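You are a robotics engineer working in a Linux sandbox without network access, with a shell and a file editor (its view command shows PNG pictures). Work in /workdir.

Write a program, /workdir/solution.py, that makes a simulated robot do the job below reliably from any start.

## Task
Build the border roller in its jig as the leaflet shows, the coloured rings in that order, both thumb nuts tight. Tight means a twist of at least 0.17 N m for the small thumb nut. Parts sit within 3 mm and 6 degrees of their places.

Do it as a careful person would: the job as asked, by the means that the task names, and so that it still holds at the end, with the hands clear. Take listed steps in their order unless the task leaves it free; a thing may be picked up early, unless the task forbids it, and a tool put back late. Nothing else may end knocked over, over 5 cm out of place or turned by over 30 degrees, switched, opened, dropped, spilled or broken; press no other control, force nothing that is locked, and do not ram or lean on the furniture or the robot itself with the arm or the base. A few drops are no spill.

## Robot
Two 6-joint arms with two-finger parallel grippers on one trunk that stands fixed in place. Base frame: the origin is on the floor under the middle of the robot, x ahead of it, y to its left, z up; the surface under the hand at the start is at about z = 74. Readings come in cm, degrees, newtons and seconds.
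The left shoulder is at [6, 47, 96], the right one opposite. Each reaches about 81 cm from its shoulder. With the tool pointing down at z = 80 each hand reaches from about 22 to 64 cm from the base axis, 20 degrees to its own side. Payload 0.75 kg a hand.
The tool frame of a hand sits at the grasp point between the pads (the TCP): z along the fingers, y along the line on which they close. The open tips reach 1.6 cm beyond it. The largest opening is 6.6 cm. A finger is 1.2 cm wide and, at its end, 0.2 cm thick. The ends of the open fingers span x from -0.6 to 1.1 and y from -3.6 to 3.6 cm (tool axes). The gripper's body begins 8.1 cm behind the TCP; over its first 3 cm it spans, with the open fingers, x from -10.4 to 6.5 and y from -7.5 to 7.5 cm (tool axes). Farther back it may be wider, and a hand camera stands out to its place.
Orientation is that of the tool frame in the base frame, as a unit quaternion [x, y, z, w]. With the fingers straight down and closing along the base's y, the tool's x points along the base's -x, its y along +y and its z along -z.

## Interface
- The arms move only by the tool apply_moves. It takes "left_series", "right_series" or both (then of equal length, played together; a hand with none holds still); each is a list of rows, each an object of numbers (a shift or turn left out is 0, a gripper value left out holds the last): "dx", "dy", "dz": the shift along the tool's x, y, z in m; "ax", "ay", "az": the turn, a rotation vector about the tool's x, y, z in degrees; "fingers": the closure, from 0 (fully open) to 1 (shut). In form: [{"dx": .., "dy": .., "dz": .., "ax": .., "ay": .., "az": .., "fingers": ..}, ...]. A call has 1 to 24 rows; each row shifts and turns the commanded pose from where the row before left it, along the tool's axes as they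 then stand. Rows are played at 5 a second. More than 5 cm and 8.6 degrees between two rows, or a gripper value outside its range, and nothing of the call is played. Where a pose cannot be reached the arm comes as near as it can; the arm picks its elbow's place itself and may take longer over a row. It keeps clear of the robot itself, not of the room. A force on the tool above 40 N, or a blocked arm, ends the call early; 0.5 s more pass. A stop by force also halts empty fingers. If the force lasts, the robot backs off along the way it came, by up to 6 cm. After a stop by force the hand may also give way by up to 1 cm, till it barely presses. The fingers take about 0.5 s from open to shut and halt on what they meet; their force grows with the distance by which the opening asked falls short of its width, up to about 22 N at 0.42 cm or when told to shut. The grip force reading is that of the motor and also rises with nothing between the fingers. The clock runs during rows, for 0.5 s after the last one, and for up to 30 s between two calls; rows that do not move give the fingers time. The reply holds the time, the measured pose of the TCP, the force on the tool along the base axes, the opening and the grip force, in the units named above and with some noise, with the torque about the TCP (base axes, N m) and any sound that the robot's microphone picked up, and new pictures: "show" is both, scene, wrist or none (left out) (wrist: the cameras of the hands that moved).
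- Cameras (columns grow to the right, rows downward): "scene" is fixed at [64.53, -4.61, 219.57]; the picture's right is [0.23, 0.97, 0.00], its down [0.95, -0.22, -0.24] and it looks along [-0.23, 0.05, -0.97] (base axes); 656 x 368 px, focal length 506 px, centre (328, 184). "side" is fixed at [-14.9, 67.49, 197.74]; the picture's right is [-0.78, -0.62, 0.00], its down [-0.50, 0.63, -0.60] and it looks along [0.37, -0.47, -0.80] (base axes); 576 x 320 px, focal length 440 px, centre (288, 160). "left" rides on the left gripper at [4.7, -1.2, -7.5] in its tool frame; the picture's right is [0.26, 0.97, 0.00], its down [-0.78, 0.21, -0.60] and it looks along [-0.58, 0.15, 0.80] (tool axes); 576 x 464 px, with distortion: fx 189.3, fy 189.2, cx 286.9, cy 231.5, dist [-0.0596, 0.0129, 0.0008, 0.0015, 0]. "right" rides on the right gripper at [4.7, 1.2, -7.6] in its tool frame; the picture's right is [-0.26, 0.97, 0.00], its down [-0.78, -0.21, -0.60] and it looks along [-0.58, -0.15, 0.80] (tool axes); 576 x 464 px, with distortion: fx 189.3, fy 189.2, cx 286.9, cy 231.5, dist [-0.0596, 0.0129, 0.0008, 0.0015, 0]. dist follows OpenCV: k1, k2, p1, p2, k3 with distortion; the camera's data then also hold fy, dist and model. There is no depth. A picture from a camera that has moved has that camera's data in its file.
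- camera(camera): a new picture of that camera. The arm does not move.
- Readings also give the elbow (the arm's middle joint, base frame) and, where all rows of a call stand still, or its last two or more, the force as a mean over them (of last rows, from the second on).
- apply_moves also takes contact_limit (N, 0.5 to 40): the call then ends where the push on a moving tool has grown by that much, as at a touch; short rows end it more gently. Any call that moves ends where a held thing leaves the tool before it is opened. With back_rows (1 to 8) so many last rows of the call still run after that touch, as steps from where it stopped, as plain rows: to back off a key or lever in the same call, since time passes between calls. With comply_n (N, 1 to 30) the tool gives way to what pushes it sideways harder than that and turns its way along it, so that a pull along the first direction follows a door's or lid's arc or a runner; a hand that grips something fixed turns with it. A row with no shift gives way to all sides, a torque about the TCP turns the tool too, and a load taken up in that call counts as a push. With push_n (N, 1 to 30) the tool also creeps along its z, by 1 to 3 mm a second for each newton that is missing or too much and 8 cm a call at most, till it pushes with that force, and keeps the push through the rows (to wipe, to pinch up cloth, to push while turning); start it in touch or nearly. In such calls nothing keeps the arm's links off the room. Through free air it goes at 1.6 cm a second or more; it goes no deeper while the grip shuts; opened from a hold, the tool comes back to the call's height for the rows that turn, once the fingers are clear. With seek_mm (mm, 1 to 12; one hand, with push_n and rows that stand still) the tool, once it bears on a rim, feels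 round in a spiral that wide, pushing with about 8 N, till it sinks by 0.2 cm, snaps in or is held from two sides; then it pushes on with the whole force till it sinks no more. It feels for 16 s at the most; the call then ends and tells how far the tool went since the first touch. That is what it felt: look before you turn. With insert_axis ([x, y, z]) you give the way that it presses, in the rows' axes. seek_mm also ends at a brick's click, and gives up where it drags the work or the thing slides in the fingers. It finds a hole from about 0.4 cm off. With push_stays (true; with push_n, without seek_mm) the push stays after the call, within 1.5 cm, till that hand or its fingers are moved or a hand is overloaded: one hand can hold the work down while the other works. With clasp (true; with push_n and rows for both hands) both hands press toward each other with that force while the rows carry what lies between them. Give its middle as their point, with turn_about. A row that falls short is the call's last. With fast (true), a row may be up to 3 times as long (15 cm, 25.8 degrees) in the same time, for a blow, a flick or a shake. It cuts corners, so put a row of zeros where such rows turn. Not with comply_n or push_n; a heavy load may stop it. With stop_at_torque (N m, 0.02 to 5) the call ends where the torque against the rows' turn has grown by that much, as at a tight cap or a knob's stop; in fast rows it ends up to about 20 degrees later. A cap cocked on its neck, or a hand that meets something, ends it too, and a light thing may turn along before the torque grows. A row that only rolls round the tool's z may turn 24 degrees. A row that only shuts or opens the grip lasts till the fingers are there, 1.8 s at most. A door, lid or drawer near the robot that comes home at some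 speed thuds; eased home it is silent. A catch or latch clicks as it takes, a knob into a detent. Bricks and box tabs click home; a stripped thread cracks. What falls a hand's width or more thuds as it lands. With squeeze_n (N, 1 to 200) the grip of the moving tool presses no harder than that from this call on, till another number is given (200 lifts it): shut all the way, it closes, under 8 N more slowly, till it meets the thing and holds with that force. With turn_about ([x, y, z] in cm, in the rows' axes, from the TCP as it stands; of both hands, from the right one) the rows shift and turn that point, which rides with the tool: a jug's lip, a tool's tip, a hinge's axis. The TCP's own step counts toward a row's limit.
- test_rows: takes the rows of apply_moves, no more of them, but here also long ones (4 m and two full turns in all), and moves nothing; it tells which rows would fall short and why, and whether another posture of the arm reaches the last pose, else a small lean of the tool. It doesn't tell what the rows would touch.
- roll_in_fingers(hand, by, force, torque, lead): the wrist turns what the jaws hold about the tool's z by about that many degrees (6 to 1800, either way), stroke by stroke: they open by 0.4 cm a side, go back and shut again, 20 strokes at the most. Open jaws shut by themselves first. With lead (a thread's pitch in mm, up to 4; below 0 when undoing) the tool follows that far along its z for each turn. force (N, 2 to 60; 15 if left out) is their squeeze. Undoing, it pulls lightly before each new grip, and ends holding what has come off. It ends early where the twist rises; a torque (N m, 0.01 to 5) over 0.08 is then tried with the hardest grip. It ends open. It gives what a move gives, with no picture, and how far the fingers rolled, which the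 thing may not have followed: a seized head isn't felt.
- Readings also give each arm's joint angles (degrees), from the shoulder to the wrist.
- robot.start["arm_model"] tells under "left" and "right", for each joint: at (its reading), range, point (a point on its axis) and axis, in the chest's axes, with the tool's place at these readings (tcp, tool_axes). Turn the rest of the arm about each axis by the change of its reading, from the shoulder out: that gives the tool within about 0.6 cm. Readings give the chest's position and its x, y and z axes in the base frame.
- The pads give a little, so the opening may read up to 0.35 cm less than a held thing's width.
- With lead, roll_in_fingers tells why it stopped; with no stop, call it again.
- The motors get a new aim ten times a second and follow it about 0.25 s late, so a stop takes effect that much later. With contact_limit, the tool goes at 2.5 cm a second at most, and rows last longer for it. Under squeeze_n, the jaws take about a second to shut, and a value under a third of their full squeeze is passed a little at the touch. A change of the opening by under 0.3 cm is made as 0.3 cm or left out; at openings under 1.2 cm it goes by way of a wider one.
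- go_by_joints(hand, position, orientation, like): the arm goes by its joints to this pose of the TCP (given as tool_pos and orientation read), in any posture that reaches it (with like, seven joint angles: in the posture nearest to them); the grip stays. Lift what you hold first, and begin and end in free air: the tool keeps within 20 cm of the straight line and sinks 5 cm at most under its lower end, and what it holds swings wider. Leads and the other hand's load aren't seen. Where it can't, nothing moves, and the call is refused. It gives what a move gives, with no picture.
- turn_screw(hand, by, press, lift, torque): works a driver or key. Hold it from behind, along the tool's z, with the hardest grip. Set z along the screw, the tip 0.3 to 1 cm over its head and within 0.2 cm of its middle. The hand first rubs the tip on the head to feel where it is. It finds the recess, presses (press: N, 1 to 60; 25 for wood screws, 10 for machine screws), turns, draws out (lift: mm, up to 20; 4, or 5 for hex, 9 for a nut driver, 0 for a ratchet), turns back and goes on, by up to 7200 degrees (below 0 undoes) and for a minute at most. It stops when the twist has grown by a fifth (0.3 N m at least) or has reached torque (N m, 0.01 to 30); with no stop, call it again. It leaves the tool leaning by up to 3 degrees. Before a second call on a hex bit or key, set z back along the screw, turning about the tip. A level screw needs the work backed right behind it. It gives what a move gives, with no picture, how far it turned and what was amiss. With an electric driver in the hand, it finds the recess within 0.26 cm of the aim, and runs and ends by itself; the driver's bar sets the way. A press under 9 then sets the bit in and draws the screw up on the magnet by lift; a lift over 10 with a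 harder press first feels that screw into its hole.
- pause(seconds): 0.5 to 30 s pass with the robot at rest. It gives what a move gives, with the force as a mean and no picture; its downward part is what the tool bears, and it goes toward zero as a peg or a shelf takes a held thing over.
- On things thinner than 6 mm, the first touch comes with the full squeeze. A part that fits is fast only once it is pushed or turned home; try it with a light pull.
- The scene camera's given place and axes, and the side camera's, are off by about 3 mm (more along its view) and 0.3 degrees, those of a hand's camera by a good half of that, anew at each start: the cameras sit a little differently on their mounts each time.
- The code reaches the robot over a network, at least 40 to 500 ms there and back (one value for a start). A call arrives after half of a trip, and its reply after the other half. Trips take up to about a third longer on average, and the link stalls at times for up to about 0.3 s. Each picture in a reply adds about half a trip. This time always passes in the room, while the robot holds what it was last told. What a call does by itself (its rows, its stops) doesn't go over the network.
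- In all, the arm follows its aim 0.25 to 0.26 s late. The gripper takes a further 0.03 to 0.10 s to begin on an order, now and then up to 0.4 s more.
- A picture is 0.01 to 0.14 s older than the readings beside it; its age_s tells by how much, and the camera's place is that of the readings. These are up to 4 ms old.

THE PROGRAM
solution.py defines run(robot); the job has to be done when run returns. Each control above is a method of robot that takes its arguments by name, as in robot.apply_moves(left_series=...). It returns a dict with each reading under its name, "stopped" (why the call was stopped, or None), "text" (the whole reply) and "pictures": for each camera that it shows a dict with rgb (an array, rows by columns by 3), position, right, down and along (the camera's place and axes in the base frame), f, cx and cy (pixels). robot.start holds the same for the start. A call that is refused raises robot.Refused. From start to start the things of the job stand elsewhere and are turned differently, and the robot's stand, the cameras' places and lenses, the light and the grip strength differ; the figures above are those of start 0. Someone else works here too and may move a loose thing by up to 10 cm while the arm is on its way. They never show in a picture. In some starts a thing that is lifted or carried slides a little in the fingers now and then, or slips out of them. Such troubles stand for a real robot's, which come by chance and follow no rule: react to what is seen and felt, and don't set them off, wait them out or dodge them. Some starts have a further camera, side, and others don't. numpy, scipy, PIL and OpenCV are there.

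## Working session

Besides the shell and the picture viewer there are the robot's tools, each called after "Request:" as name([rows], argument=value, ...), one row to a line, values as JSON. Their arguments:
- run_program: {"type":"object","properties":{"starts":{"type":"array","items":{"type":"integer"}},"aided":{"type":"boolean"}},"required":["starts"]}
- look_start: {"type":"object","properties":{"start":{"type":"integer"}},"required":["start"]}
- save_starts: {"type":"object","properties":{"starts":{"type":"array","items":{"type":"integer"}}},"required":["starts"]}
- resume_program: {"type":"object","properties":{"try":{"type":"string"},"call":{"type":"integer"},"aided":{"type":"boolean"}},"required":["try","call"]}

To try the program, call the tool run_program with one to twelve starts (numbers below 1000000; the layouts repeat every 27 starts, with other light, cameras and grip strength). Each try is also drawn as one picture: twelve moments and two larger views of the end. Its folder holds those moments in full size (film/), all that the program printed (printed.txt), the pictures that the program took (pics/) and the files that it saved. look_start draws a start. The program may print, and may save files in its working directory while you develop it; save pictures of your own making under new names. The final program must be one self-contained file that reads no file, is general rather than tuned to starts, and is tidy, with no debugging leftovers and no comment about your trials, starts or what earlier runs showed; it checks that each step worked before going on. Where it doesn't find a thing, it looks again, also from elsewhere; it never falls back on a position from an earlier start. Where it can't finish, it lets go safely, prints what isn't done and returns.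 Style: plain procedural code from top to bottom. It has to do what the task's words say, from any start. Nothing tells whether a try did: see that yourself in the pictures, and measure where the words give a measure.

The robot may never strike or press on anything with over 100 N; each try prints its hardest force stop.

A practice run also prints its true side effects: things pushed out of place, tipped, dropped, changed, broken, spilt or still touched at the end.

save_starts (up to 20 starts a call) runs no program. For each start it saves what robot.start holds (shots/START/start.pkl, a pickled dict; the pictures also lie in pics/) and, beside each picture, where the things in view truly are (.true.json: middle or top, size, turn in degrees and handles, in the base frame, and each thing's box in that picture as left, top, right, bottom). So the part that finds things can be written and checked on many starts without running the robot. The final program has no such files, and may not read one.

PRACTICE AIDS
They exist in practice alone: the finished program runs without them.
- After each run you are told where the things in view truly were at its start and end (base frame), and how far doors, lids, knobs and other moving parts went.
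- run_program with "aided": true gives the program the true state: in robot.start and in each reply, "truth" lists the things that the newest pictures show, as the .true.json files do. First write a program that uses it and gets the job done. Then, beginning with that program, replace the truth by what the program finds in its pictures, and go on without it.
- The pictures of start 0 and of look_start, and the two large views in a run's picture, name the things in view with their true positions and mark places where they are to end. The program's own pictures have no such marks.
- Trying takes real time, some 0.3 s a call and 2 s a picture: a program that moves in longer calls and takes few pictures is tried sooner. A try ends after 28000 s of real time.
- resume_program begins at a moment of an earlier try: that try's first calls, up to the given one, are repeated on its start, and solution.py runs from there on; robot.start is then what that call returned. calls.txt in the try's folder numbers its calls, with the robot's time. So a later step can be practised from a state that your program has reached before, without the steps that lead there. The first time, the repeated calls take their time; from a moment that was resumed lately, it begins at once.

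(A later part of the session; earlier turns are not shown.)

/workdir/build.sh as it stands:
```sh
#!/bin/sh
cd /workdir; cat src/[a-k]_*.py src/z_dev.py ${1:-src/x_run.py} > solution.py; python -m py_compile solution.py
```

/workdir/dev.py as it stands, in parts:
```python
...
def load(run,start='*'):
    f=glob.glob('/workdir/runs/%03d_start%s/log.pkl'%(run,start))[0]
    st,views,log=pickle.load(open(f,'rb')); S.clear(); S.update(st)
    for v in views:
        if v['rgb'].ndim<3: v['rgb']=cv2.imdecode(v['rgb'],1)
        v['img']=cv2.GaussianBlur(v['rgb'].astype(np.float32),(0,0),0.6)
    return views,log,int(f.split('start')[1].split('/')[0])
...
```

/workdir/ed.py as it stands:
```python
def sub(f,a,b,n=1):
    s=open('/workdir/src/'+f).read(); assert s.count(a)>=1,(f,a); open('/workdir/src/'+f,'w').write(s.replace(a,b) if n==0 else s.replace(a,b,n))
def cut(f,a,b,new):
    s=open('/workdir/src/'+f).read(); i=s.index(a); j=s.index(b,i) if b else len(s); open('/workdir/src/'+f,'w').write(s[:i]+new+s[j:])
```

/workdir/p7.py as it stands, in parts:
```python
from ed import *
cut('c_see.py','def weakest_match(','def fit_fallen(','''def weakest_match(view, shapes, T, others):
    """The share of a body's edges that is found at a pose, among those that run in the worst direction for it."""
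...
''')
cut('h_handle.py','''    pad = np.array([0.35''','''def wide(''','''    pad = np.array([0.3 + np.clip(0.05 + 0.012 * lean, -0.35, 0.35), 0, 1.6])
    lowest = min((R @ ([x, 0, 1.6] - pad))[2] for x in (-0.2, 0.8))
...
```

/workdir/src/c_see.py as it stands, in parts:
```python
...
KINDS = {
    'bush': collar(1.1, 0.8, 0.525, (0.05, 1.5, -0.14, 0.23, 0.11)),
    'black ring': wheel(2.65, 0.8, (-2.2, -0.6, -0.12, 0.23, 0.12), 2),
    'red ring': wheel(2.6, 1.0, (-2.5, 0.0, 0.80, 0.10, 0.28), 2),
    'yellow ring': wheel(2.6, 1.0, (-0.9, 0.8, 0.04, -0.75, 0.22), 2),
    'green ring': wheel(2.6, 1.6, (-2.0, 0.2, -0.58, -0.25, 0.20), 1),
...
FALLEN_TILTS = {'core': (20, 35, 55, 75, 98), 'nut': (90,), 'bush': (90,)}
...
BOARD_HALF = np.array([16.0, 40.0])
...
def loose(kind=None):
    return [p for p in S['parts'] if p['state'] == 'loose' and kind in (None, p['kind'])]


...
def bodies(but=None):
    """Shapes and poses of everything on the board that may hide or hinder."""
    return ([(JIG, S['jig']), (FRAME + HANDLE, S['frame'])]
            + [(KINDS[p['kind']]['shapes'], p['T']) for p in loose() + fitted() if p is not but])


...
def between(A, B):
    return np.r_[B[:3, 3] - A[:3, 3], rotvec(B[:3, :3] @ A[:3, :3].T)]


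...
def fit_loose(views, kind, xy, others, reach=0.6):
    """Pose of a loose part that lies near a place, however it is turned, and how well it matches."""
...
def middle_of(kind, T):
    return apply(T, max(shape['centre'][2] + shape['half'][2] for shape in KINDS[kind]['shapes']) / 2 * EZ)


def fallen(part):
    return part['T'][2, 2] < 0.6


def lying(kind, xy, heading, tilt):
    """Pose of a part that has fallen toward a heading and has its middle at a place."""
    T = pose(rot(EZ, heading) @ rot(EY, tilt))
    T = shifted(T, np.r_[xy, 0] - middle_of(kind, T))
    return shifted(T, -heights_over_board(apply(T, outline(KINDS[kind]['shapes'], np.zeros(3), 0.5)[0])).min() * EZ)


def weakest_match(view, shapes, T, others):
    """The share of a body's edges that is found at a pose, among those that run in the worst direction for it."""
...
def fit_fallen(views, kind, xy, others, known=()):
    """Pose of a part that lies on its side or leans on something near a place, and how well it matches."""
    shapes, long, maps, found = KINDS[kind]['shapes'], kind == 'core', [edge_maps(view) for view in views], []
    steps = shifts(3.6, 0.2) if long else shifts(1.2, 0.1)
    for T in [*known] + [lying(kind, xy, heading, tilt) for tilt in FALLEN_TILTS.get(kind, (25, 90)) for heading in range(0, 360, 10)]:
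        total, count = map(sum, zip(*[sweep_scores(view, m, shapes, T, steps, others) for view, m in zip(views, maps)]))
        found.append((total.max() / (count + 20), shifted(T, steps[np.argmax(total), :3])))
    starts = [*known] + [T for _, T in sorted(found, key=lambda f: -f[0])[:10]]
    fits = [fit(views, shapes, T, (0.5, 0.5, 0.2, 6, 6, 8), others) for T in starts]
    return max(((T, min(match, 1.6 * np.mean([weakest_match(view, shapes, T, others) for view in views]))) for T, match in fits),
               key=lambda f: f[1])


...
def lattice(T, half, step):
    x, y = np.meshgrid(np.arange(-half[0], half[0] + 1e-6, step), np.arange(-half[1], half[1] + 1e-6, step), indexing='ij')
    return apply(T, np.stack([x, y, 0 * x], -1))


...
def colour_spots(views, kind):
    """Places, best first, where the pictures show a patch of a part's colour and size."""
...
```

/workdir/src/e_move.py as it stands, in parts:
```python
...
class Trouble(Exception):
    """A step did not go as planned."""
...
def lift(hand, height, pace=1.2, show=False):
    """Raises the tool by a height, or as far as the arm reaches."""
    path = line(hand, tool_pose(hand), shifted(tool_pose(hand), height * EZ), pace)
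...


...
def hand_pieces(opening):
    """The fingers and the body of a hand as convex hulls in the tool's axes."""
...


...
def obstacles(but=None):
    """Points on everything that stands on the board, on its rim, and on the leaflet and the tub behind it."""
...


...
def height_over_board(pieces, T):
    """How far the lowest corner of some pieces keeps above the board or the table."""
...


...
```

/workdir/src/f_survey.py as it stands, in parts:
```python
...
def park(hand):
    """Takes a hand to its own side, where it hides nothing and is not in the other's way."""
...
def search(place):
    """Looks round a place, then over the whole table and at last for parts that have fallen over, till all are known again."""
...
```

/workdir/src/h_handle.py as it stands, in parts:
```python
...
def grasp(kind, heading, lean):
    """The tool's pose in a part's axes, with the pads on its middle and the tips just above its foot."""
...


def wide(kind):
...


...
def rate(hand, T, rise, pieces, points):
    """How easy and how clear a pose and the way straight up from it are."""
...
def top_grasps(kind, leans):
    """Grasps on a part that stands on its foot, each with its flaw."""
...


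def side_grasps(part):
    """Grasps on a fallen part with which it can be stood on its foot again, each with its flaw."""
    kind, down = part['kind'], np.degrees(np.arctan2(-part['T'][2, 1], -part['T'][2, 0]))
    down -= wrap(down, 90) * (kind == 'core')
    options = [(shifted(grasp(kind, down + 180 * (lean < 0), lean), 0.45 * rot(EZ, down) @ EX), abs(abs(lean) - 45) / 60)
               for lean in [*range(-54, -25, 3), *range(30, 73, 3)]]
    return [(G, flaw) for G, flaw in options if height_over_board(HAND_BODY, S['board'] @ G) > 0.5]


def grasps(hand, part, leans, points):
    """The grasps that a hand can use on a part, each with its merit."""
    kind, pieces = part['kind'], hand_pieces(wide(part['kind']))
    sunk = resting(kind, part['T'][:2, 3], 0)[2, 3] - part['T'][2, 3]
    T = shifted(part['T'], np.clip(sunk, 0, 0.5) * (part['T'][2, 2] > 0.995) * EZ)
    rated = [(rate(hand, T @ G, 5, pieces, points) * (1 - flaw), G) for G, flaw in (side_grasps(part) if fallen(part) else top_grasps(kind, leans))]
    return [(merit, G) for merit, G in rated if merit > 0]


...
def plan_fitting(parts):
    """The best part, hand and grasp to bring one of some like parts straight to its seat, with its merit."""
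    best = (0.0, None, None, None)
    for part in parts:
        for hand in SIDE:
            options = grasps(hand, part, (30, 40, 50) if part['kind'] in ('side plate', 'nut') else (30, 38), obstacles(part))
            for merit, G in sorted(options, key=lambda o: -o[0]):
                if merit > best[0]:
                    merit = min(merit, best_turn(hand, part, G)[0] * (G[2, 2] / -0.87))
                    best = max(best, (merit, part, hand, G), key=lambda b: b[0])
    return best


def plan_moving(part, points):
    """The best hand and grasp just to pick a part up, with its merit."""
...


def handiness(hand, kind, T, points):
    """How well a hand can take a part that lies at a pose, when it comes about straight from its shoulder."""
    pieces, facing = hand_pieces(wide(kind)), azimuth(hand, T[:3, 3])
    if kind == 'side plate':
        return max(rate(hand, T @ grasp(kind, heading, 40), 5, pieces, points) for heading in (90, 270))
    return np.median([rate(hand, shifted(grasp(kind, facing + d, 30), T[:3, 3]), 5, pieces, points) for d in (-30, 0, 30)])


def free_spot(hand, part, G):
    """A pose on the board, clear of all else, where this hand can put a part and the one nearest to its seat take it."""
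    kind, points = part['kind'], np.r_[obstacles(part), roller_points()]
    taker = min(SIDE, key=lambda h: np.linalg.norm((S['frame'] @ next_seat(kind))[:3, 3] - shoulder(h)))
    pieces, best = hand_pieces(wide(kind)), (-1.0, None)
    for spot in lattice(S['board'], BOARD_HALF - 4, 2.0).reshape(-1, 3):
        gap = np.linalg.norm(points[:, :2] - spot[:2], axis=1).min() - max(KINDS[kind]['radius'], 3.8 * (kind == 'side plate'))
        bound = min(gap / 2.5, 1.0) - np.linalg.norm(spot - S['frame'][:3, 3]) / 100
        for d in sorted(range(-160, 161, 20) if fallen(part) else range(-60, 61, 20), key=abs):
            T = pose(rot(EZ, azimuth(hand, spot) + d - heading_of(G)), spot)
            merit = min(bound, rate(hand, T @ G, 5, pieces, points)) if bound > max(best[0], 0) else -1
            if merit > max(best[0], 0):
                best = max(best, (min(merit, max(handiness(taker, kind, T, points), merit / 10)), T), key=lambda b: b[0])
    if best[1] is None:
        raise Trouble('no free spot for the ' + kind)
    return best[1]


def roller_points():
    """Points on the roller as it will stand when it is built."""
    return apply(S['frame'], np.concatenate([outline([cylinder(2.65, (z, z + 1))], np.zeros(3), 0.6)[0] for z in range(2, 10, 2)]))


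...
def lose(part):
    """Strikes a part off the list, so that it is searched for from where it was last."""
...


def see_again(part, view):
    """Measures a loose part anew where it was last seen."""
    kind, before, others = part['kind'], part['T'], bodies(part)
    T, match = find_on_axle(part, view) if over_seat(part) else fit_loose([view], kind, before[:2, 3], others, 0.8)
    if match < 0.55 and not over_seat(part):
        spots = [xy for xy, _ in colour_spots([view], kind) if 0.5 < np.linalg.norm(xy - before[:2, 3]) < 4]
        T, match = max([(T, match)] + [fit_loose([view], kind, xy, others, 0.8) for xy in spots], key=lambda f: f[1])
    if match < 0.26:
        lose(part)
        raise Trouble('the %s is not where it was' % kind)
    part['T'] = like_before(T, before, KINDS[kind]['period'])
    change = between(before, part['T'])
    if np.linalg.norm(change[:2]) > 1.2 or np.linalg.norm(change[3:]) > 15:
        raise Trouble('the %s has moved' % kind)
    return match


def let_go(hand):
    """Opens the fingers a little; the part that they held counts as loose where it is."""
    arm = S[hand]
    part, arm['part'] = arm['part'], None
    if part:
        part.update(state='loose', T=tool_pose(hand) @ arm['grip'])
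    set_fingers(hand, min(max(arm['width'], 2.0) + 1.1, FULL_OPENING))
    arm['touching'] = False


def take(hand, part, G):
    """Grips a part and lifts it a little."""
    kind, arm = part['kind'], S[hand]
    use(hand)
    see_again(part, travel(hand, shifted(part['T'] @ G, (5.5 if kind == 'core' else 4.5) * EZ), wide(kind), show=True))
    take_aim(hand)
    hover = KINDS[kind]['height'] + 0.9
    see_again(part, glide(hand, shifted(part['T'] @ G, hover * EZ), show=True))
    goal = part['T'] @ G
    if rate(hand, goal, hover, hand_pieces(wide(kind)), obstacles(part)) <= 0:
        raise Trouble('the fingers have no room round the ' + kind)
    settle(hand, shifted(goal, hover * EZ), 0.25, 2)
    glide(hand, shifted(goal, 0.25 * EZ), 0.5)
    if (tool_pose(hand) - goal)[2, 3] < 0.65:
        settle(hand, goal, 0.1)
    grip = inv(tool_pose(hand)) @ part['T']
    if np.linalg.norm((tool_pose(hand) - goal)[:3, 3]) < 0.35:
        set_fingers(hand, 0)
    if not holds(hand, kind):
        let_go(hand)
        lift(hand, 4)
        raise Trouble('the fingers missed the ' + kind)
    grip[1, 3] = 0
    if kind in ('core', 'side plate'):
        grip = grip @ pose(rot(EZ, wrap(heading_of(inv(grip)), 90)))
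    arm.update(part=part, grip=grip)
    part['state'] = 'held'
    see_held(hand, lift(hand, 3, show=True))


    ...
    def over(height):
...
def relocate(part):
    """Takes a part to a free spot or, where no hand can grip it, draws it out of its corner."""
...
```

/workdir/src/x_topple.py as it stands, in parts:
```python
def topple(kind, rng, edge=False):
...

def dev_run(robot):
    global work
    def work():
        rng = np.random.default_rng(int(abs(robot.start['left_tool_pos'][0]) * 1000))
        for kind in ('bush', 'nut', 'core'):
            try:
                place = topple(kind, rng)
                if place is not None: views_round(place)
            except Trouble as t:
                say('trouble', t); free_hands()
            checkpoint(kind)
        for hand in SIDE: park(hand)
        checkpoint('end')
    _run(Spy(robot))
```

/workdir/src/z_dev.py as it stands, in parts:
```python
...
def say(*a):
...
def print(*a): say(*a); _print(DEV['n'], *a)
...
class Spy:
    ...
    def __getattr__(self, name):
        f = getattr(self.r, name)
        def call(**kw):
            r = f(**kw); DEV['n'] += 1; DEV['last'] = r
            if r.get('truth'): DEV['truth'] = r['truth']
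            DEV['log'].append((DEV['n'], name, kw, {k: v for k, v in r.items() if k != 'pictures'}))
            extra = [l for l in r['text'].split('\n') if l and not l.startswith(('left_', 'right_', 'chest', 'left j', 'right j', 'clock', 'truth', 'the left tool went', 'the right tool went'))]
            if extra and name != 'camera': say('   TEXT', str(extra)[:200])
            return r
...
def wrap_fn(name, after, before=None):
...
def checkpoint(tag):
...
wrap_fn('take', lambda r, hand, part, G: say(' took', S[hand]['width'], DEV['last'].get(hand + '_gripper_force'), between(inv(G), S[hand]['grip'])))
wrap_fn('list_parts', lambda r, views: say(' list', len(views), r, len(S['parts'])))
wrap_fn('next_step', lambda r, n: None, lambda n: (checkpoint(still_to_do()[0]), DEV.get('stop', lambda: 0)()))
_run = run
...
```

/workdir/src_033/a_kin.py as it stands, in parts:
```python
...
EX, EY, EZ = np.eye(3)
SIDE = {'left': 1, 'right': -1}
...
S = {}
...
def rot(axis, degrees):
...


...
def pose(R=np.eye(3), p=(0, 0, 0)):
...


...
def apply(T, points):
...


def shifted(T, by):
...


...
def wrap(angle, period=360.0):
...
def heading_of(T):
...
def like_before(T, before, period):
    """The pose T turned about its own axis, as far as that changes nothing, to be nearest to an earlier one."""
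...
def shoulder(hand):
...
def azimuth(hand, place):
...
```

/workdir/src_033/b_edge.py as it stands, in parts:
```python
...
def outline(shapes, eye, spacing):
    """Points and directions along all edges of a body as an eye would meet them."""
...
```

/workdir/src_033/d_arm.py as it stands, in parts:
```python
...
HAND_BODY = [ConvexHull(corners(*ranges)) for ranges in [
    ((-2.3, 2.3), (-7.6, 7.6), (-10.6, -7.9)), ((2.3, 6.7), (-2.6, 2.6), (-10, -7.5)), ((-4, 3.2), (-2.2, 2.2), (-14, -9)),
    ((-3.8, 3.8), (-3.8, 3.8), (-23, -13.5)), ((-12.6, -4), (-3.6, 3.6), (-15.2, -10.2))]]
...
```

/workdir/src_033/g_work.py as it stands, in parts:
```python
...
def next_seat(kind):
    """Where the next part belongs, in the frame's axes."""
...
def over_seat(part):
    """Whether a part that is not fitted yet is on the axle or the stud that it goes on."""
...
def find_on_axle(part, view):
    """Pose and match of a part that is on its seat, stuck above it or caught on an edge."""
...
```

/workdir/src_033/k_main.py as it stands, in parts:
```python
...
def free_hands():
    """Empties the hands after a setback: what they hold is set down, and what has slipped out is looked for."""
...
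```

```bash
cd /workdir; cat > p8.py <<'E'
from ed import *
cut('h_handle.py','def side_grasps(','def grasps(','''def can_stand(G):
    """Whether a part that is held by a grasp can be stood on the board."""
    return G[2, 2] < -0.3 and height_over_board(HAND_BODY, S['board'] @ G) > 0.5


def side_grasps(kind, T):
    """Grasps on a fallen part, each with its flaw; the best let it be stood on its foot again."""
    down = np.degrees(np.arctan2(-T[2, 1], -T[2, 0]))
    down -= wrap(down, 90) * (kind == 'core')
    options = [shifted(grasp(kind, down + 180 * (way < 0), way * lean), 0.45 * rot(EZ, down) @ EX) for way in (1, -1) for lean in range(30, 136, 3)]
    return [(G, abs(G[2, 2] + 0.7) / 2 if can_stand(G) else 0.7) for G in options]


''')
sub('h_handle.py','''    rated = [(rate(hand, T @ G, 5, pieces, points) * (1 - flaw), G) for G, flaw in (side_grasps(part) if fallen(part) else top_grasps(kind, leans))]
''','''    options = side_grasps(kind, T) if fallen(T) else top_grasps(kind, leans)
    rated = [(rate(hand, T @ G, 5, pieces, points) * (1 - flaw), G) for G, flaw in options]
''')
sub('c_see.py','''def fallen(part):
    return part['T'][2, 2] < 0.6
''','''def fallen(T):
    return T[2, 2] < 0.6
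''')
sub('h_handle.py','''    if kind == 'side plate':
        return max(rate(hand, T @ grasp''','''    if fallen(T):
        return max(rate(hand, T @ G, 5, pieces, points) * (1 - flaw) for G, flaw in side_grasps(kind, T) if can_stand(G))
    if kind == 'side plate':
        return max(rate(hand, T @ grasp''')
cut('h_handle.py','def free_spot(','def roller_points','''def free_spot(hand, part, G):
    """A pose on the board, upright if the grasp allows, where this hand can put a part and the one nearest to its seat take it."""
    kind, points = part['kind'], np.r_[obstacles(part), roller_points()]
    taker = min(SIDE, key=lambda h: np.linalg.norm((S['frame'] @ next_seat(kind))[:3, 3] - shoulder(h)))
    pieces, best = hand_pieces(wide(kind)), (-1.0, None)
    rest = np.eye(4) if can_stand(G) or kind == 'side plate' else on_its_side(kind, part['T'])
    size = 3.8 if kind == 'side plate' or kind == 'core' and fallen(rest) else KINDS[kind]['radius']
    for spot in lattice(S['board'], BOARD_HALF - 4, 2.0).reshape(-1, 3):
        gap = np.linalg.norm(points[:, :2] - spot[:2], axis=1).min() - size
        bound = min(gap / 2.5, 1.0) - np.linalg.norm(spot - S['frame'][:3, 3]) / 100
        for d in sorted(range(-60, 61, 20) if G[2, 2] < -0.7 and G[2, 0] < 0 else range(-160, 161, 20), key=abs):
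            T = pose(rot(EZ, azimuth(hand, spot) + d - heading_of(rest @ G)), spot) @ rest
            merit = min(bound, rate(hand, T @ G, 5, pieces, points)) if bound > max(best[0], 0) else -1
            if merit > max(best[0], 0):
                best = max(best, (min(merit, max(handiness(taker, kind, T, points), merit / 10)), T), key=lambda b: b[0])
    if best[1] is None:
        raise Trouble('no free spot for the ' + kind)
    return best[1]


''')
sub('h_handle.py','''def handiness(''','''def on_its_side(kind, G):
    """The pose, from a spot of the board, in which a part lies on its side with a grasp coming from above."""
    T = shifted(lying(kind, S['board'][:2, 3], 0, FALLEN_TILTS.get(kind, (90,))[-1]), -S['board'][:3, 3])
    return T @ pose(rot(EZ, -heading_of(G) + 180 * (G[2, 0] > 0)))


def handiness(''')
sub('h_handle.py',"on_its_side(kind, part['T'])","on_its_side(kind, G)")
sub('h_handle.py','''    for part in parts:
        for hand in SIDE:
            options = grasps(''','''    for part in (p for p in parts if not fallen(p['T'])):
        for hand in SIDE:
            options = grasps(''')
E
python p8.py; cat > t54.py <<'E'
from dev import *
V,log,_=load(35,4); base=V[-1]['S']; rng=np.random.default_rng(1)
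for kind in sys.argv[1:]:
    ok=0; n=0; res=[]
    for k in range(24):
        S.clear(); S.update(pickle.loads(pickle.dumps(base)))
        while True:
            xy=apply(S['board'],[rng.uniform(-15,15),rng.uniform(-25,30),0])[:2]; hd=rng.uniform(0,360)
            T=lying(kind,xy,hd,98 if kind=='core' else 90)
            pts=apply(T,outline(KINDS[kind]['shapes'],np.zeros(3),0.5)[0]); ob=obstacles()
            if np.linalg.norm(pts[:,None,:2]-ob[None,::3,:2],axis=2).min()>0.5: break
        part={'kind':kind,'T':T,'state':'loose'}; S['parts'].append(part)
        t=time.time(); txt=''
        for rnd in range(3):
            merit,hand,G=plan_moving(part,obstacles(part))
            if not hand: txt+=' none'; break
            txt+=' | %.2f %s %.0f %s'%(merit,hand[0],np.degrees(np.arccos(-G[2,2])),'pos' if G[2,0]<0 else 'neg')
            try:
                spot=free_spot(hand,part,G); txt+=' to %s %.2f'%(spot[:2,3],spot[2,2]); part['T']=spot
            except Trouble: txt+=' NO SPOT'; break
            if not fallen(spot): ok+=1; break
        print(kind,xy,'%.0f'%hd,txt,'%.1fs'%(time.time()-t))
    print(kind,ok,'of 24')
E
python t54.py core nut
```

```text
core [51.75 26.28] 52  | 0.85 l 54 pos to [45.4 -3. ] 1.00 1.3s
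core [ 42.5  -11.57] 270  | 0.76 r 60 pos to [43.4 11. ] 1.00 1.1s
core [44.81  0.69] 353  | 0.28 l 108 pos to [46.93  9.3 ] -0.14 | 0.85 l 51 pos to [61.4  9. ] 1.00 3.0s
core [59.7   7.72] 330  | 0.29 l 132 pos to [40.87  3.64] -0.14 | 0.82 l 54 pos to [45.4 -3. ] 1.00 2.5s
core [ 60.01 -15.46] 289  none 0.0s
core [ 44.62 -25.61] 232  | 0.35 r 66 pos to [41.4 -5. ] 1.00 0.9s
core [58.   19.96] 101  | 0.78 l 51 neg to [43.4  7. ] 1.00 0.8s
core [42.86  9.16] 290  | 0.29 l 90 pos to [46.93  9.3 ] -0.14 | 0.85 l 51 pos to [61.4  9. ] 1.00 3.2s
core [61.2 22.7] 238  | 0.23 l 72 pos to [55.4 25. ] 1.00 1.4s
core [43.77 16.27] 76  | 0.82 l 54 pos to [45.4 -3. ] 1.00 1.3s
core [39.58  8.82] 137  | 0.30 l 90 neg to [46.93  9.3 ] -0.14 | 0.85 l 51 pos to [61.4  9. ] 1.00 4.5s
core [58.16  9.96] 155  | 0.29 l 75 neg to [46.93  9.3 ] -0.14 | 0.85 l 51 pos to [61.4  9. ] 1.00 4.6s
core [62.42  8.77] 292  | 0.27 l 135 pos to [40.87  3.64] -0.14 | 0.82 l 54 pos to [45.4 -3. ] 1.00 2.4s
core [46.65  3.9 ] 71  | 0.81 l 54 pos to [45.4 -3. ] 1.00 1.3s
core [54.   20.18] 262  | 0.28 l 93 pos to [46.93  9.3 ] -0.14 | 0.85 l 51 pos to [61.4  9. ] 1.00 3.2s
core [59.18  6.83] 330  | 0.29 l 132 pos to [40.87  3.64] -0.14 | 0.82 l 54 pos to [45.4 -3. ] 1.00 2.4s
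core [42.03 -4.41] 83  | 0.79 l 54 pos to [45.4 -3. ] 1.00 1.3s
core [45.67 -4.24] 339  | 0.28 l 120 pos to [46.98  7.21] -0.14 | 0.85 l 51 pos to [61.4  9. ] 1.00 2.6s
core [42.44 28.35] 273  | 0.88 l 54 pos to [45.4 -3. ] 1.00 1.3s
core [47.19  9.28] 137  | 0.05 l 96 neg to [46.93  9.3 ] -0.14 | 0.85 l 51 pos to [61.4  9. ] 1.00 3.2s
core [47.84  1.71] 6  | 0.28 r 123 pos to [41.    3.54] -0.14 | 0.82 l 54 pos to [45.4 -3. ] 1.00 3.2s
core [51.21 27.44] 103  | 0.79 l 57 pos to [45.4 -3. ] 1.00 1.3s
core [54.57 18.33] 227  | 0.83 l 54 pos to [45.4 -3. ] 1.00 1.3s
core [47.28 15.84] 10  | 0.60 l 72 pos to [55.4 25. ] 1.00 1.4s
core 23 of 24
nut [49.8  -5.55] 172  | 0.44 r 54 pos to [43.4  9. ] 1.00 1.3s
nut [ 40.23 -13.76] 202  | 0.15 r 108 neg to [44.   -5.37] 0.00 | 0.88 r 45 pos to [43.4  9. ] 1.00 2.9s
nut [48.03 17.54] 218  | 0.87 l 48 pos to [41.4 -5. ] 1.00 1.8s
nut [62.24 14.28] 217  none 0.0s
nut [45.03 17.05] 90  | 0.82 l 51 pos to [43.4 -3. ] 1.00 1.8s
nut [38.66 26.96] 194  | 0.28 l 105 neg to [43.98  9.4 ] 0.00 | 0.88 l 45 pos to [47.4 -3. ] 1.00 4.4s
nut [59.62  3.11] 220  none 0.0s
nut [41.03  2.07] 52  | 0.85 l 48 pos to [41.4 -5. ] 1.00 1.9s
nut [ 57.92 -10.8 ] 48  none 0.1s
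nut [61.75 25.63] 8  | 0.29 l 96 pos to [43.98  9.4 ] 0.00 | 0.88 l 45 pos to [47.4 -3. ] 1.00 5.5s
nut [39.94 -6.19] 34  | 0.29 r 102 pos to [44.   -3.35] 0.00 | 0.87 r 48 pos to [43.4  9. ] 1.00 3.8s
nut [ 45.05 -20.63] 267  | 0.81 r 54 pos to [43.4  9. ] 1.00 1.4s
nut [ 47.97 -24.91] 29  | 0.30 r 63 pos to [44.   -3.35] 0.00 | 0.87 r 48 pos to [43.4  9. ] 1.00 3.0s
nut [42.89 -3.19] 167  | 0.86 r 45 pos to [43.4  9. ] 1.00 1.1s
nut [62.94 -8.58] 8  none 0.1s
nut [65.3  15.44] 122  | 0.17 l 63 neg to [44.08 -3.16] 0.00 | 0.86 r 45 pos to [43.4  9. ] 1.00 4.3s
nut [40.37 -4.73] 122  | 0.30 l 81 neg to [43.98  9.4 ] 0.00 | 0.88 l 45 pos to [47.4 -3. ] 1.00 4.4s
nut [62.63 -2.97] 30  none 0.0s
nut [64.2   8.23] 42  none 0.0s
nut [39.8  -0.37] 33  | 0.29 r 102 pos to [44.   -3.35] 0.00 | 0.87 r 48 pos to [43.4  9. ] 1.00 3.6s
nut [55.35  7.9 ] 12  | 0.08 l 117 neg to [43.98  9.4 ] 0.00 | 0.88 l 45 pos to [47.4 -3. ] 1.00 4.0s
nut [60.62 17.27] 330  | 0.30 l 102 pos to [43.98  9.4 ] 0.00 | 0.88 l 45 pos to [47.4 -3. ] 1.00 5.2s
nut [56.51 12.11] 59  none 0.0s
nut [ 37.12 -22.39] 347  | 0.01 r 135 pos to [40.01 -7.35] 0.00 | 0.88 r 45 pos to [43.4  9. ] 1.00 3.2s
nut 17 of 24
```

```bash
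cd /workdir; cat > p9.py <<'E'
from ed import *
sub('h_handle.py',"S['board'] @ G) > 0.5","S['board'] @ G) > 0")
cut('h_handle.py','def see_again(','def let_go(','''def fit_near(part, view):
    """Pose and match of a loose part at or near its last place, on its foot or fallen over."""
    kind, others, xy = part['kind'], bodies(part), middle_of(part['kind'], part['T'])[:2]
    best = fit_loose([view], kind, xy, others, 0.8)
    if best[1] < 0.55:
        spots = [spot for spot, _ in colour_spots([view], kind) if 0.5 < np.linalg.norm(spot - xy) < 4]
        best = max([best] + [fit_loose([view], kind, spot, others, 0.8) for spot in spots], key=lambda f: f[1])
    aslant = bool(part['T'][2, 2] < 0.95)
    if kind != 'side plate' and (aslant or best[1] < 0.4):
        T, match = fit_fallen([view], kind, xy, others, [part['T']] * aslant)
        best = (T, match) if match > (best[1] + 0.03 if aslant else max(best[1] + 0.12, 0.42)) else best
    return best


def see_again(part, view):
    """Measures a loose part anew where it was last seen."""
    kind, before = part['kind'], part['T']
    T, match = find_on_axle(part, view) if over_seat(part) else fit_near(part, view)
    if match < 0.26:
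        lose(part)
        raise Trouble('the %s is not where it was' % kind)
    part['T'] = like_before(T, before, KINDS[kind]['period'])
    change = between(before, part['T'])
    if np.linalg.norm(change[:2]) > 1.2 or np.linalg.norm(change[3:]) > 15:
        raise Trouble('the %s has moved' % kind)
    return match


''')
sub('c_see.py','''    return max(((T, min(match, 1.6 * np.mean([weakest_match(view, shapes, T, others) for view in views]))) for T, match in fits),
               key=lambda f: f[1])
''','''    fits = [(T, min(match, 1.6 * np.mean([weakest_match(view, shapes, T, others) for view in views]))) for T, match in fits]
    return max(fits, key=lambda f: f[1] + 0.02 * sum(f[0][:3, 2] @ T[:3, 2] for T in known))
''')
sub('h_handle.py',"    hover = KINDS[kind]['height'] + 0.9\n","    hover = 0.9 + (KINDS[kind]['width'] / 2 + 0.45 if fallen(part['T']) else KINDS[kind]['height'])\n")
sub('h_handle.py',"""        lift(hand, 4)
        raise Trouble('the fingers missed the ' + kind)""","""        lift(hand, 4)
        if not over_seat(part):
            lose(part)
        raise Trouble('the fingers missed the ' + kind)""")
sub('z_dev.py',"""        def call(**kw):""","""        def call(**kw):""")
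sub('z_dev.py',"'the left tool went', 'the right tool went'","'the left tool went', 'the right tool went', 'stops so far'")
sub('z_dev.py',"wrap_fn('list_parts'","""wrap_fn('find_fallen', lambda r, views, kind, place: say(' fallen', kind, r[1], r[0] is not None and (middle_of(kind, r[0]), r[0][:3, 2])))
wrap_fn('fit_fallen', lambda r, views, kind, *a: len(views) == 1 and say('     fit_fallen', kind, r[1], middle_of(kind, r[0]), r[0][:3, 2]))
wrap_fn('fit_loose', lambda r, views, kind, *a: len(views) == 1 and r[1] < 0.45 and say('     fit_loose', kind, r[1], r[0][:3, 3]))
wrap_fn('list_parts'""")
E
python p9.py; python - <<'E'
s=open('/workdir/src/x_topple.py').read()
i=s.index('def dev_run')
open('/workdir/src/x_topple2.py','w').write(s[:i]+'''def dev_run(robot):
    global work
    def work():
        rng = np.random.default_rng(int(abs(robot.start['left_tool_pos'][0]) * 1000))
        for kind in ('core', 'nut', 'bush'):
            try:
                place = topple(kind, rng)
            except Trouble as t:
                say('trouble', t); free_hands()
            checkpoint(kind)
            for k in range(8):
                try:
                    free_hands()
                    if S['missed'] is not None:
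                        place, S['missed'] = S['missed'], None
                        search(place)
                    down = [p for p in loose() if p['T'][2, 2] < 0.8]
                    if not down: break
                    relocate(down[0])
                except Trouble as t:
                    print('Setback:', t)
        for hand in SIDE: park(hand)
        checkpoint('end')
    _run(Spy(robot))
''')
E
./build.sh src/x_topple2.py
```

```text
(no output)
```

Request:
run_program(starts=[1,2,4,9,12,14])

```text
start 1: the program ran to its end; ended at 512 s after 155 calls; force stops 0; side effects: none; picture: runs/036_start1/film.png
truly, at the start (base frame, cm): white bush middle [32.6, -9.3, 75.3], turned 51.0 degrees; square core middle [60.7, 11.0, 79.1], turned 47.0 degrees; black bar ring middle [46.0, 32.1, 75.3], turned -117.0 degrees; red dot ring middle [48.5, -25.0, 75.4], turned -32.0 degrees; yellow diamond ring middle [29.7, 20.0, 75.3], turned 112.0 degrees; green leaf ring middle [55.4, -35.4, 75.7], turned -126.0 degrees; yellow diamond ring middle [55.1, 23.1, 75.4], turned 74.0 degrees; red dot ring middle [43.3, 11.0, 75.4], turned -146.0 degrees; black bar ring middle [40.1, -15.5, 75.3], turned 87.0 degrees; end disc middle [39.5, -37.0, 75.3], turned -30.0 degrees; white bush middle [36.9, 0.2, 75.3], turned 25.0 degrees; blue side plate middle [55.5, -26.5, 76.0], turned -90.0 degrees; small thumb nut middle [60.1, -5.0, 75.6], turned -38.0 degrees; small thumb nut middle [63.8, -10.0, 74.7], turned -129.0 degrees; blue roller frame middle [49.5, -4.6, 81.4], turned -90.0 degrees; roller work board middle [46.0, -1.0, 76.0], turned -90.0 degrees
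truly, at the end (base frame, cm): white bush middle [37.9, 25.9, 75.9], turned 105.0 degrees; square core middle [38.1, -7.2, 79.1], turned 91.0 degrees; black bar ring middle [46.0, 32.1, 75.3], turned -117.0 degrees; red dot ring middle [48.5, -25.0, 75.4], turned -32.0 degrees; yellow diamond ring middle [29.7, 20.0, 75.3], turned 112.0 degrees; green leaf ring middle [55.4, -35.4, 75.7], turned -126.0 degrees; yellow diamond ring middle [55.1, 23.1, 75.4], turned 74.0 degrees; red dot ring middle [43.3, 11.0, 75.4], turned -145.0 degrees; black bar ring middle [40.1, -15.5, 75.3], turned 87.0 degrees; end disc middle [39.5, -37.0, 75.3], turned -30.0 degrees; white bush middle [36.9, 0.2, 75.3], turned 25.0 degrees; blue side plate middle [55.5, -26.5, 76.0], turned -90.0 degrees; small thumb nut middle [41.1, -28.2, 76.1], turned -111.0 degrees; small thumb nut middle [63.8, -10.0, 74.7], turned -129.0 degrees
real 609 s

start 2: the program ran to its end; ended at 398 s after 114 calls; force stops 0; side effects: none; picture: runs/036_start2/film.png
truly, at the start (base frame, cm): white bush middle [27.6, -3.5, 75.3], turned -98.0 degrees; square core middle [47.5, 17.9, 79.1], turned -177.0 degrees; black bar ring middle [41.8, 42.2, 75.3], turned -108.0 degrees; red dot ring middle [58.1, -10.6, 75.1], turned -3.0 degrees; yellow diamond ring middle [28.5, 24.9, 75.4], turned 71.0 degrees; green leaf ring middle [28.3, -23.0, 75.7], turned 86.0 degrees; yellow diamond ring middle [52.4, 25.8, 75.4], turned -71.0 degrees; red dot ring middle [39.5, 17.5, 75.4], turned -25.0 degrees; black bar ring middle [37.2, -12.0, 75.3], turned -102.0 degrees; end disc middle [35.1, -31.0, 75.3], turned -164.0 degrees; white bush middle [51.9, 7.9, 75.3], turned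 79.0 degrees; blue side plate middle [50.5, -21.5, 76.0], turned -90.0 degrees; small thumb nut middle [29.6, 2.5, 75.6], turned -169.0 degrees; small thumb nut middle [40.2, -4.4, 75.6], turned 2.0 degrees; blue roller frame middle [44.5, 0.4, 81.4], turned -90.0 degrees; roller work board middle [41.0, 4.0, 76.0], turned -90.0 degrees
truly, at the end (base frame, cm): white bush middle [34.4, 1.1, 75.3], turned -101.0 degrees; square core middle [51.0, 16.1, 79.1], turned 66.0 degrees; black bar ring middle [41.8, 42.2, 75.3], turned -108.0 degrees; red dot ring middle [58.1, -10.6, 75.1], turned -3.0 degrees; yellow diamond ring middle [28.5, 24.9, 75.4], turned 71.0 degrees; green leaf ring middle [28.3, -23.0, 75.7], turned 86.0 degrees; yellow diamond ring middle [52.4, 25.8, 75.4], turned -71.0 degrees; red dot ring middle [39.5, 17.5, 75.4], turned -25.0 degrees; black bar ring middle [37.2, -12.0, 75.3], turned -102.0 degrees; end disc middle [35.1, -31.0, 75.3], turned -164.0 degrees; white bush middle [51.9, 7.9, 75.3], turned 79.0 degrees; blue side plate middle [50.5, -21.5, 76.0], turned -90.0 degrees; small thumb nut middle [29.6, 2.5, 75.6], turned -169.0 degrees; small thumb nut middle [43.1, 33.3, 76.1], turned -173.0 degrees
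real 545 s

start 4: the program ran to its end; ended at 583 s after 175 calls; force stops 0; side effects: none; picture: runs/036_start4/film.png
truly, at the start (base frame, cm): white bush middle [34.6, 24.1, 75.0], turned 159.0 degrees; square core middle [59.9, 10.7, 79.1], turned 11.0 degrees; black bar ring middle [51.4, 36.8, 75.3], turned -48.0 degrees; red dot ring middle [53.1, -18.9, 75.4], turned -64.0 degrees; yellow diamond ring middle [37.3, 18.0, 75.4], turned -167.0 degrees; green leaf ring middle [36.6, -36.6, 75.7], turned -32.0 degrees; yellow diamond ring middle [66.0, 21.0, 75.4], turned 169.0 degrees; red dot ring middle [50.7, 11.4, 75.4], turned 154.0 degrees; black bar ring middle [38.7, -18.5, 75.3], turned 113.0 degrees; end disc middle [55.3, -34.3, 75.3], turned 9.0 degrees; white bush middle [66.0, -18.0, 75.3], turned 149.0 degrees; blue side plate middle [60.5, -26.5, 76.0], turned -90.0 degrees; small thumb nut middle [45.7, -9.3, 75.6], turned -134.0 degrees; small thumb nut middle [66.4, -11.7, 75.6], turned -44.0 degrees; blue roller frame middle [54.5, -4.6, 81.4], turned -90.0 degrees; roller work board middle [51.0, -1.0, 76.0], turned -90.0 degrees
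truly, at the end (base frame, cm): white bush middle [50.1, -24.5, 75.9], turned 36.0 degrees; square core middle [43.1, 6.8, 79.1], turned 123.0 degrees; black bar ring middle [51.4, 36.8, 75.3], turned -48.0 degrees; red dot ring middle [53.1, -18.9, 75.4], turned -64.0 degrees; yellow diamond ring middle [37.3, 18.0, 75.4], turned -167.0 degrees; green leaf ring middle [36.6, -36.6, 75.7], turned -31.0 degrees; yellow diamond ring middle [66.0, 21.0, 75.4], turned 169.0 degrees; red dot ring middle [50.7, 11.4, 75.4], turned 154.0 degrees; black bar ring middle [38.7, -18.5, 75.3], turned 113.0 degrees; end disc middle [55.3, -34.3, 75.3], turned 10.0 degrees; white bush middle [66.0, -18.0, 75.3], turned 149.0 degrees; blue side plate middle [60.5, -26.5, 76.0], turned -90.0 degrees; small thumb nut middle [45.7, -9.3, 75.6], turned -134.0 degrees; small thumb nut middle [40.1, -1.7, 76.1], turned 65.0 degrees
real 684 s

start 9: the program ran to its end; ended at 325 s after 102 calls; force stops 0; side effects: none; picture: runs/036_start9/film.png
truly, at the start (base frame, cm): white bush middle [28.0, -7.9, 74.4], turned 70.0 degrees; square core middle [54.3, 15.0, 79.1], turned 94.0 degrees; black bar ring middle [47.6, 36.9, 75.3], turned -132.0 degrees; red dot ring middle [42.9, -3.7, 75.4], turned -60.0 degrees; yellow diamond ring middle [29.7, 22.9, 75.3], turned 107.0 degrees; green leaf ring middle [35.8, -28.8, 75.7], turned 78.0 degrees; yellow diamond ring middle [59.3, 30.9, 75.4], turned 86.0 degrees; red dot ring middle [44.7, 21.8, 75.4], turned 72.0 degrees; black bar ring middle [41.1, -20.3, 75.3], turned -155.0 degrees; end disc middle [48.2, -25.2, 75.3], turned -89.0 degrees; white bush middle [36.5, 6.0, 75.3], turned -90.0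 degrees; blue side plate middle [55.5, -21.5, 76.0], turned -90.0 degrees; small thumb nut middle [53.2, -13.1, 75.6], turned -29.0 degrees; small thumb nut middle [58.0, -0.9, 75.6], turned -5.0 degrees; blue roller frame middle [49.5, 0.4, 81.4], turned -90.0 degrees; roller work board middle [46.0, 4.0, 76.0], turned -90.0 degrees
truly, at the end (base frame, cm): white bush middle [35.9, -9.2, 75.9], turned -172.0 degrees; square core middle [43.2, 35.4, 76.9], turned 30.0 degrees; black bar ring middle [47.6, 36.9, 75.3], turned -132.0 degrees; red dot ring middle [42.9, -3.7, 75.4], turned -60.0 degrees; yellow diamond ring middle [29.7, 22.9, 75.3], turned 107.0 degrees; green leaf ring middle [35.8, -28.8, 75.7], turned 78.0 degrees; yellow diamond ring middle [59.3, 30.9, 75.4], turned 86.0 degrees; red dot ring middle [44.7, 21.8, 75.4], turned 72.0 degrees; black bar ring middle [41.1, -20.3, 75.3], turned -155.0 degrees; end disc middle [48.2, -25.2, 75.3], turned -89.0 degrees; white bush middle [36.5, 6.0, 75.3], turned -90.0 degrees; blue side plate middle [55.5, -21.5, 76.0], turned -90.0 degrees; small thumb nut middle [42.3, -11.3, 76.1], turned 95.0 degrees; small thumb nut middle [58.0, -0.9, 75.6], turned -5.0 degrees
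real 328 s

start 12: the program ran to its end; ended at 358 s after 102 calls; force stops 0; side effects: none; picture: runs/036_start12/film.png
truly, at the start (base frame, cm): white bush middle [28.1, 28.6, 74.4], turned -162.0 degrees; square core middle [61.3, 10.6, 79.1], turned 156.0 degrees; black bar ring middle [43.9, 36.3, 75.3], turned 147.0 degrees; red dot ring middle [57.8, -16.7, 75.4], turned 58.0 degrees; yellow diamond ring middle [39.1, 22.2, 75.4], turned -85.0 degrees; green leaf ring middle [36.5, -33.5, 75.7], turned -30.0 degrees; yellow diamond ring middle [62.7, 21.6, 75.2], turned 90.0 degrees; red dot ring middle [46.5, 14.1, 75.4], turned 131.0 degrees; black bar ring middle [61.7, -6.1, 75.3], turned -78.0 degrees; end disc middle [53.5, -34.2, 75.3], turned -10.0 degrees; white bush middle [36.5, 1.0, 75.3], turned -90.0 degrees; blue side plate middle [55.5, -26.5, 76.0], turned -90.0 degrees; small thumb nut middle [34.1, -3.3, 75.6], turned 101.0 degrees; small thumb nut middle [47.3, -23.6, 75.6], turned -110.0 degrees; blue roller frame middle [49.5, -4.6, 81.4], turned -90.0 degrees; roller work board middle [46.0, -1.0, 76.0], turned -90.0 degrees
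truly, at the end (base frame, cm): white bush middle [28.1, 28.6, 74.4], turned -162.0 degrees; square core middle [43.4, 12.5, 77.0], turned 60.0 degrees; black bar ring middle [44.1, 36.1, 75.3], turned 147.0 degrees; red dot ring middle [57.9, -16.9, 75.4], turned 58.0 degrees; yellow diamond ring middle [39.3, 22.0, 75.4], turned -85.0 degrees; green leaf ring middle [36.6, -33.7, 75.7], turned -30.0 degrees; yellow diamond ring middle [62.9, 21.4, 75.2], turned 91.0 degrees; red dot ring middle [46.7, 13.9, 75.4], turned 130.0 degrees; black bar ring middle [61.9, -6.4, 75.3], turned -79.0 degrees; end disc middle [53.6, -34.4, 75.3], turned -10.0 degrees; white bush middle [36.6, 0.8, 75.3], turned -90.0 degrees; blue side plate middle [55.6, -26.7, 76.0], turned -90.0 degrees; small thumb nut middle [34.3, -3.5, 75.6], turned 100.0 degrees; small thumb nut middle [43.5, -25.8, 76.1], turned 167.0 degrees
69 Setback: the core has moved
real 496 s

start 14: the program ran to its end; ended at 543 s after 156 calls; force stops 0; side effects: none; picture: runs/036_start14/film.png
truly, at the start (base frame, cm): white bush middle [29.3, 12.4, 75.3], turned -8.0 degrees; square core middle [55.0, 17.0, 79.1], turned 166.0 degrees; black bar ring middle [43.0, 37.6, 75.3], turned -128.0 degrees; red dot ring middle [30.7, -6.9, 75.4], turned 84.0 degrees; yellow diamond ring middle [32.5, 27.9, 75.4], turned -26.0 degrees; green leaf ring middle [43.4, -25.2, 75.7], turned -134.0 degrees; yellow diamond ring middle [54.8, 24.4, 75.4], turned 90.0 degrees; red dot ring middle [41.3, 21.2, 75.4], turned -99.0 degrees; black bar ring middle [31.0, -15.0, 75.3], turned -12.0 degrees; end disc middle [27.7, -33.4, 75.3], turned 69.0 degrees; white bush middle [53.0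, -3.2, 75.3], turned -63.0 degrees; blue side plate middle [50.5, -21.5, 76.0], turned -90.0 degrees; small thumb nut middle [50.3, 5.5, 75.6], turned 121.0 degrees; small thumb nut middle [59.0, -4.5, 74.7], turned -102.0 degrees; blue roller frame middle [44.5, 0.4, 81.4], turned -90.0 degrees; roller work board middle [41.0, 4.0, 76.0], turned -90.0 degrees
truly, at the end (base frame, cm): white bush middle [38.1, -12.8, 75.9], turned -161.0 degrees; square core middle [36.8, -2.2, 79.1], turned -157.0 degrees; black bar ring middle [43.0, 37.6, 75.3], turned -128.0 degrees; red dot ring middle [30.7, -6.9, 75.4], turned 84.0 degrees; yellow diamond ring middle [32.5, 27.9, 75.4], turned -26.0 degrees; green leaf ring middle [43.4, -25.2, 75.7], turned -134.0 degrees; yellow diamond ring middle [54.8, 24.4, 75.4], turned 90.0 degrees; red dot ring middle [41.3, 21.2, 75.4], turned -99.0 degrees; black bar ring middle [31.0, -15.0, 75.3], turned -12.0 degrees; end disc middle [27.7, -33.4, 75.3], turned 69.0 degrees; white bush middle [53.0, -3.2, 75.3], turned -63.0 degrees; blue side plate middle [50.5, -21.5, 76.0], turned -90.0 degrees; small thumb nut middle [33.1, 17.9, 76.1], turned -8.0 degrees; small thumb nut middle [59.0, -4.5, 74.7], turned -102.0 degrees
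real 648 s
```

```bash
cd /workdir && ls && wc -l src/*.py && ls runs | tail -20
```

```text
__pycache__
build.sh
dev.py
dims.py
e1.py
e2.py
e3.py
e4.py
ed.py
errs.pkl
ev.py
kin0.py
loc0.pkl
mos.py
off.py
oh.py
ov.py
p1.py
p2.py
p3.py
p4.py
p5.py
p6.py
p7.py
p8.py
p9.py
pics
pl.sh
runs
shots
solution.py
src
src_033
src_old1
start0
sv.py
t1.py
t10.py
t11.py
t12.py
t13.py
t14.py
t15.py
t16.py
t17.py
t18.py
t19.py
t2.py
t20.py
t21.py
t22.py
t23.py
t24.py
t25.py
t26.py
t27.py
t28.py
t29.py
t3.py
t30.py
t31.py
t32.py
t33.py
t34.py
t35.py
t36.py
t37.py
t38.py
t39.py
t4.py
t40.py
t41.py
t42.py
t43.py
t44.py
t45.py
t46.py
t47.py
t48.py
t49.py
t5.py
t50.py
t51.py
t52.py
t53.py
t54.py
t6.py
t7.py
t8.py
t9.py
tr.py
v
   133 src/a_kin.py
   162 src/b_edge.py
   345 src/c_see.py
   127 src/d_arm.py
   224 src/e_move.py
   112 src/f_survey.py
   180 src/g_work.py
   319 src/h_handle.py
   177 src/i_stack.py
    87 src/j_nuts.py
    87 src/k_main.py
    28 src/x_body.py
    44 src/x_exp.py
    14 src/x_hand.py
     3 src/x_res.py
     2 src/x_run.py
    86 src/x_survey.py
    48 src/x_topple.py
    58 src/x_topple2.py
    73 src/z_dev.py
  2309 total
033_start21
033_start23
033_start24
033_start25
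033_start5
033_start6
033_start7
034_start5
035_start1
035_start12
035_start2
035_start4
035_start8
035_start9
036_start1
036_start12
036_start14
036_start2
036_start4
036_start9
```

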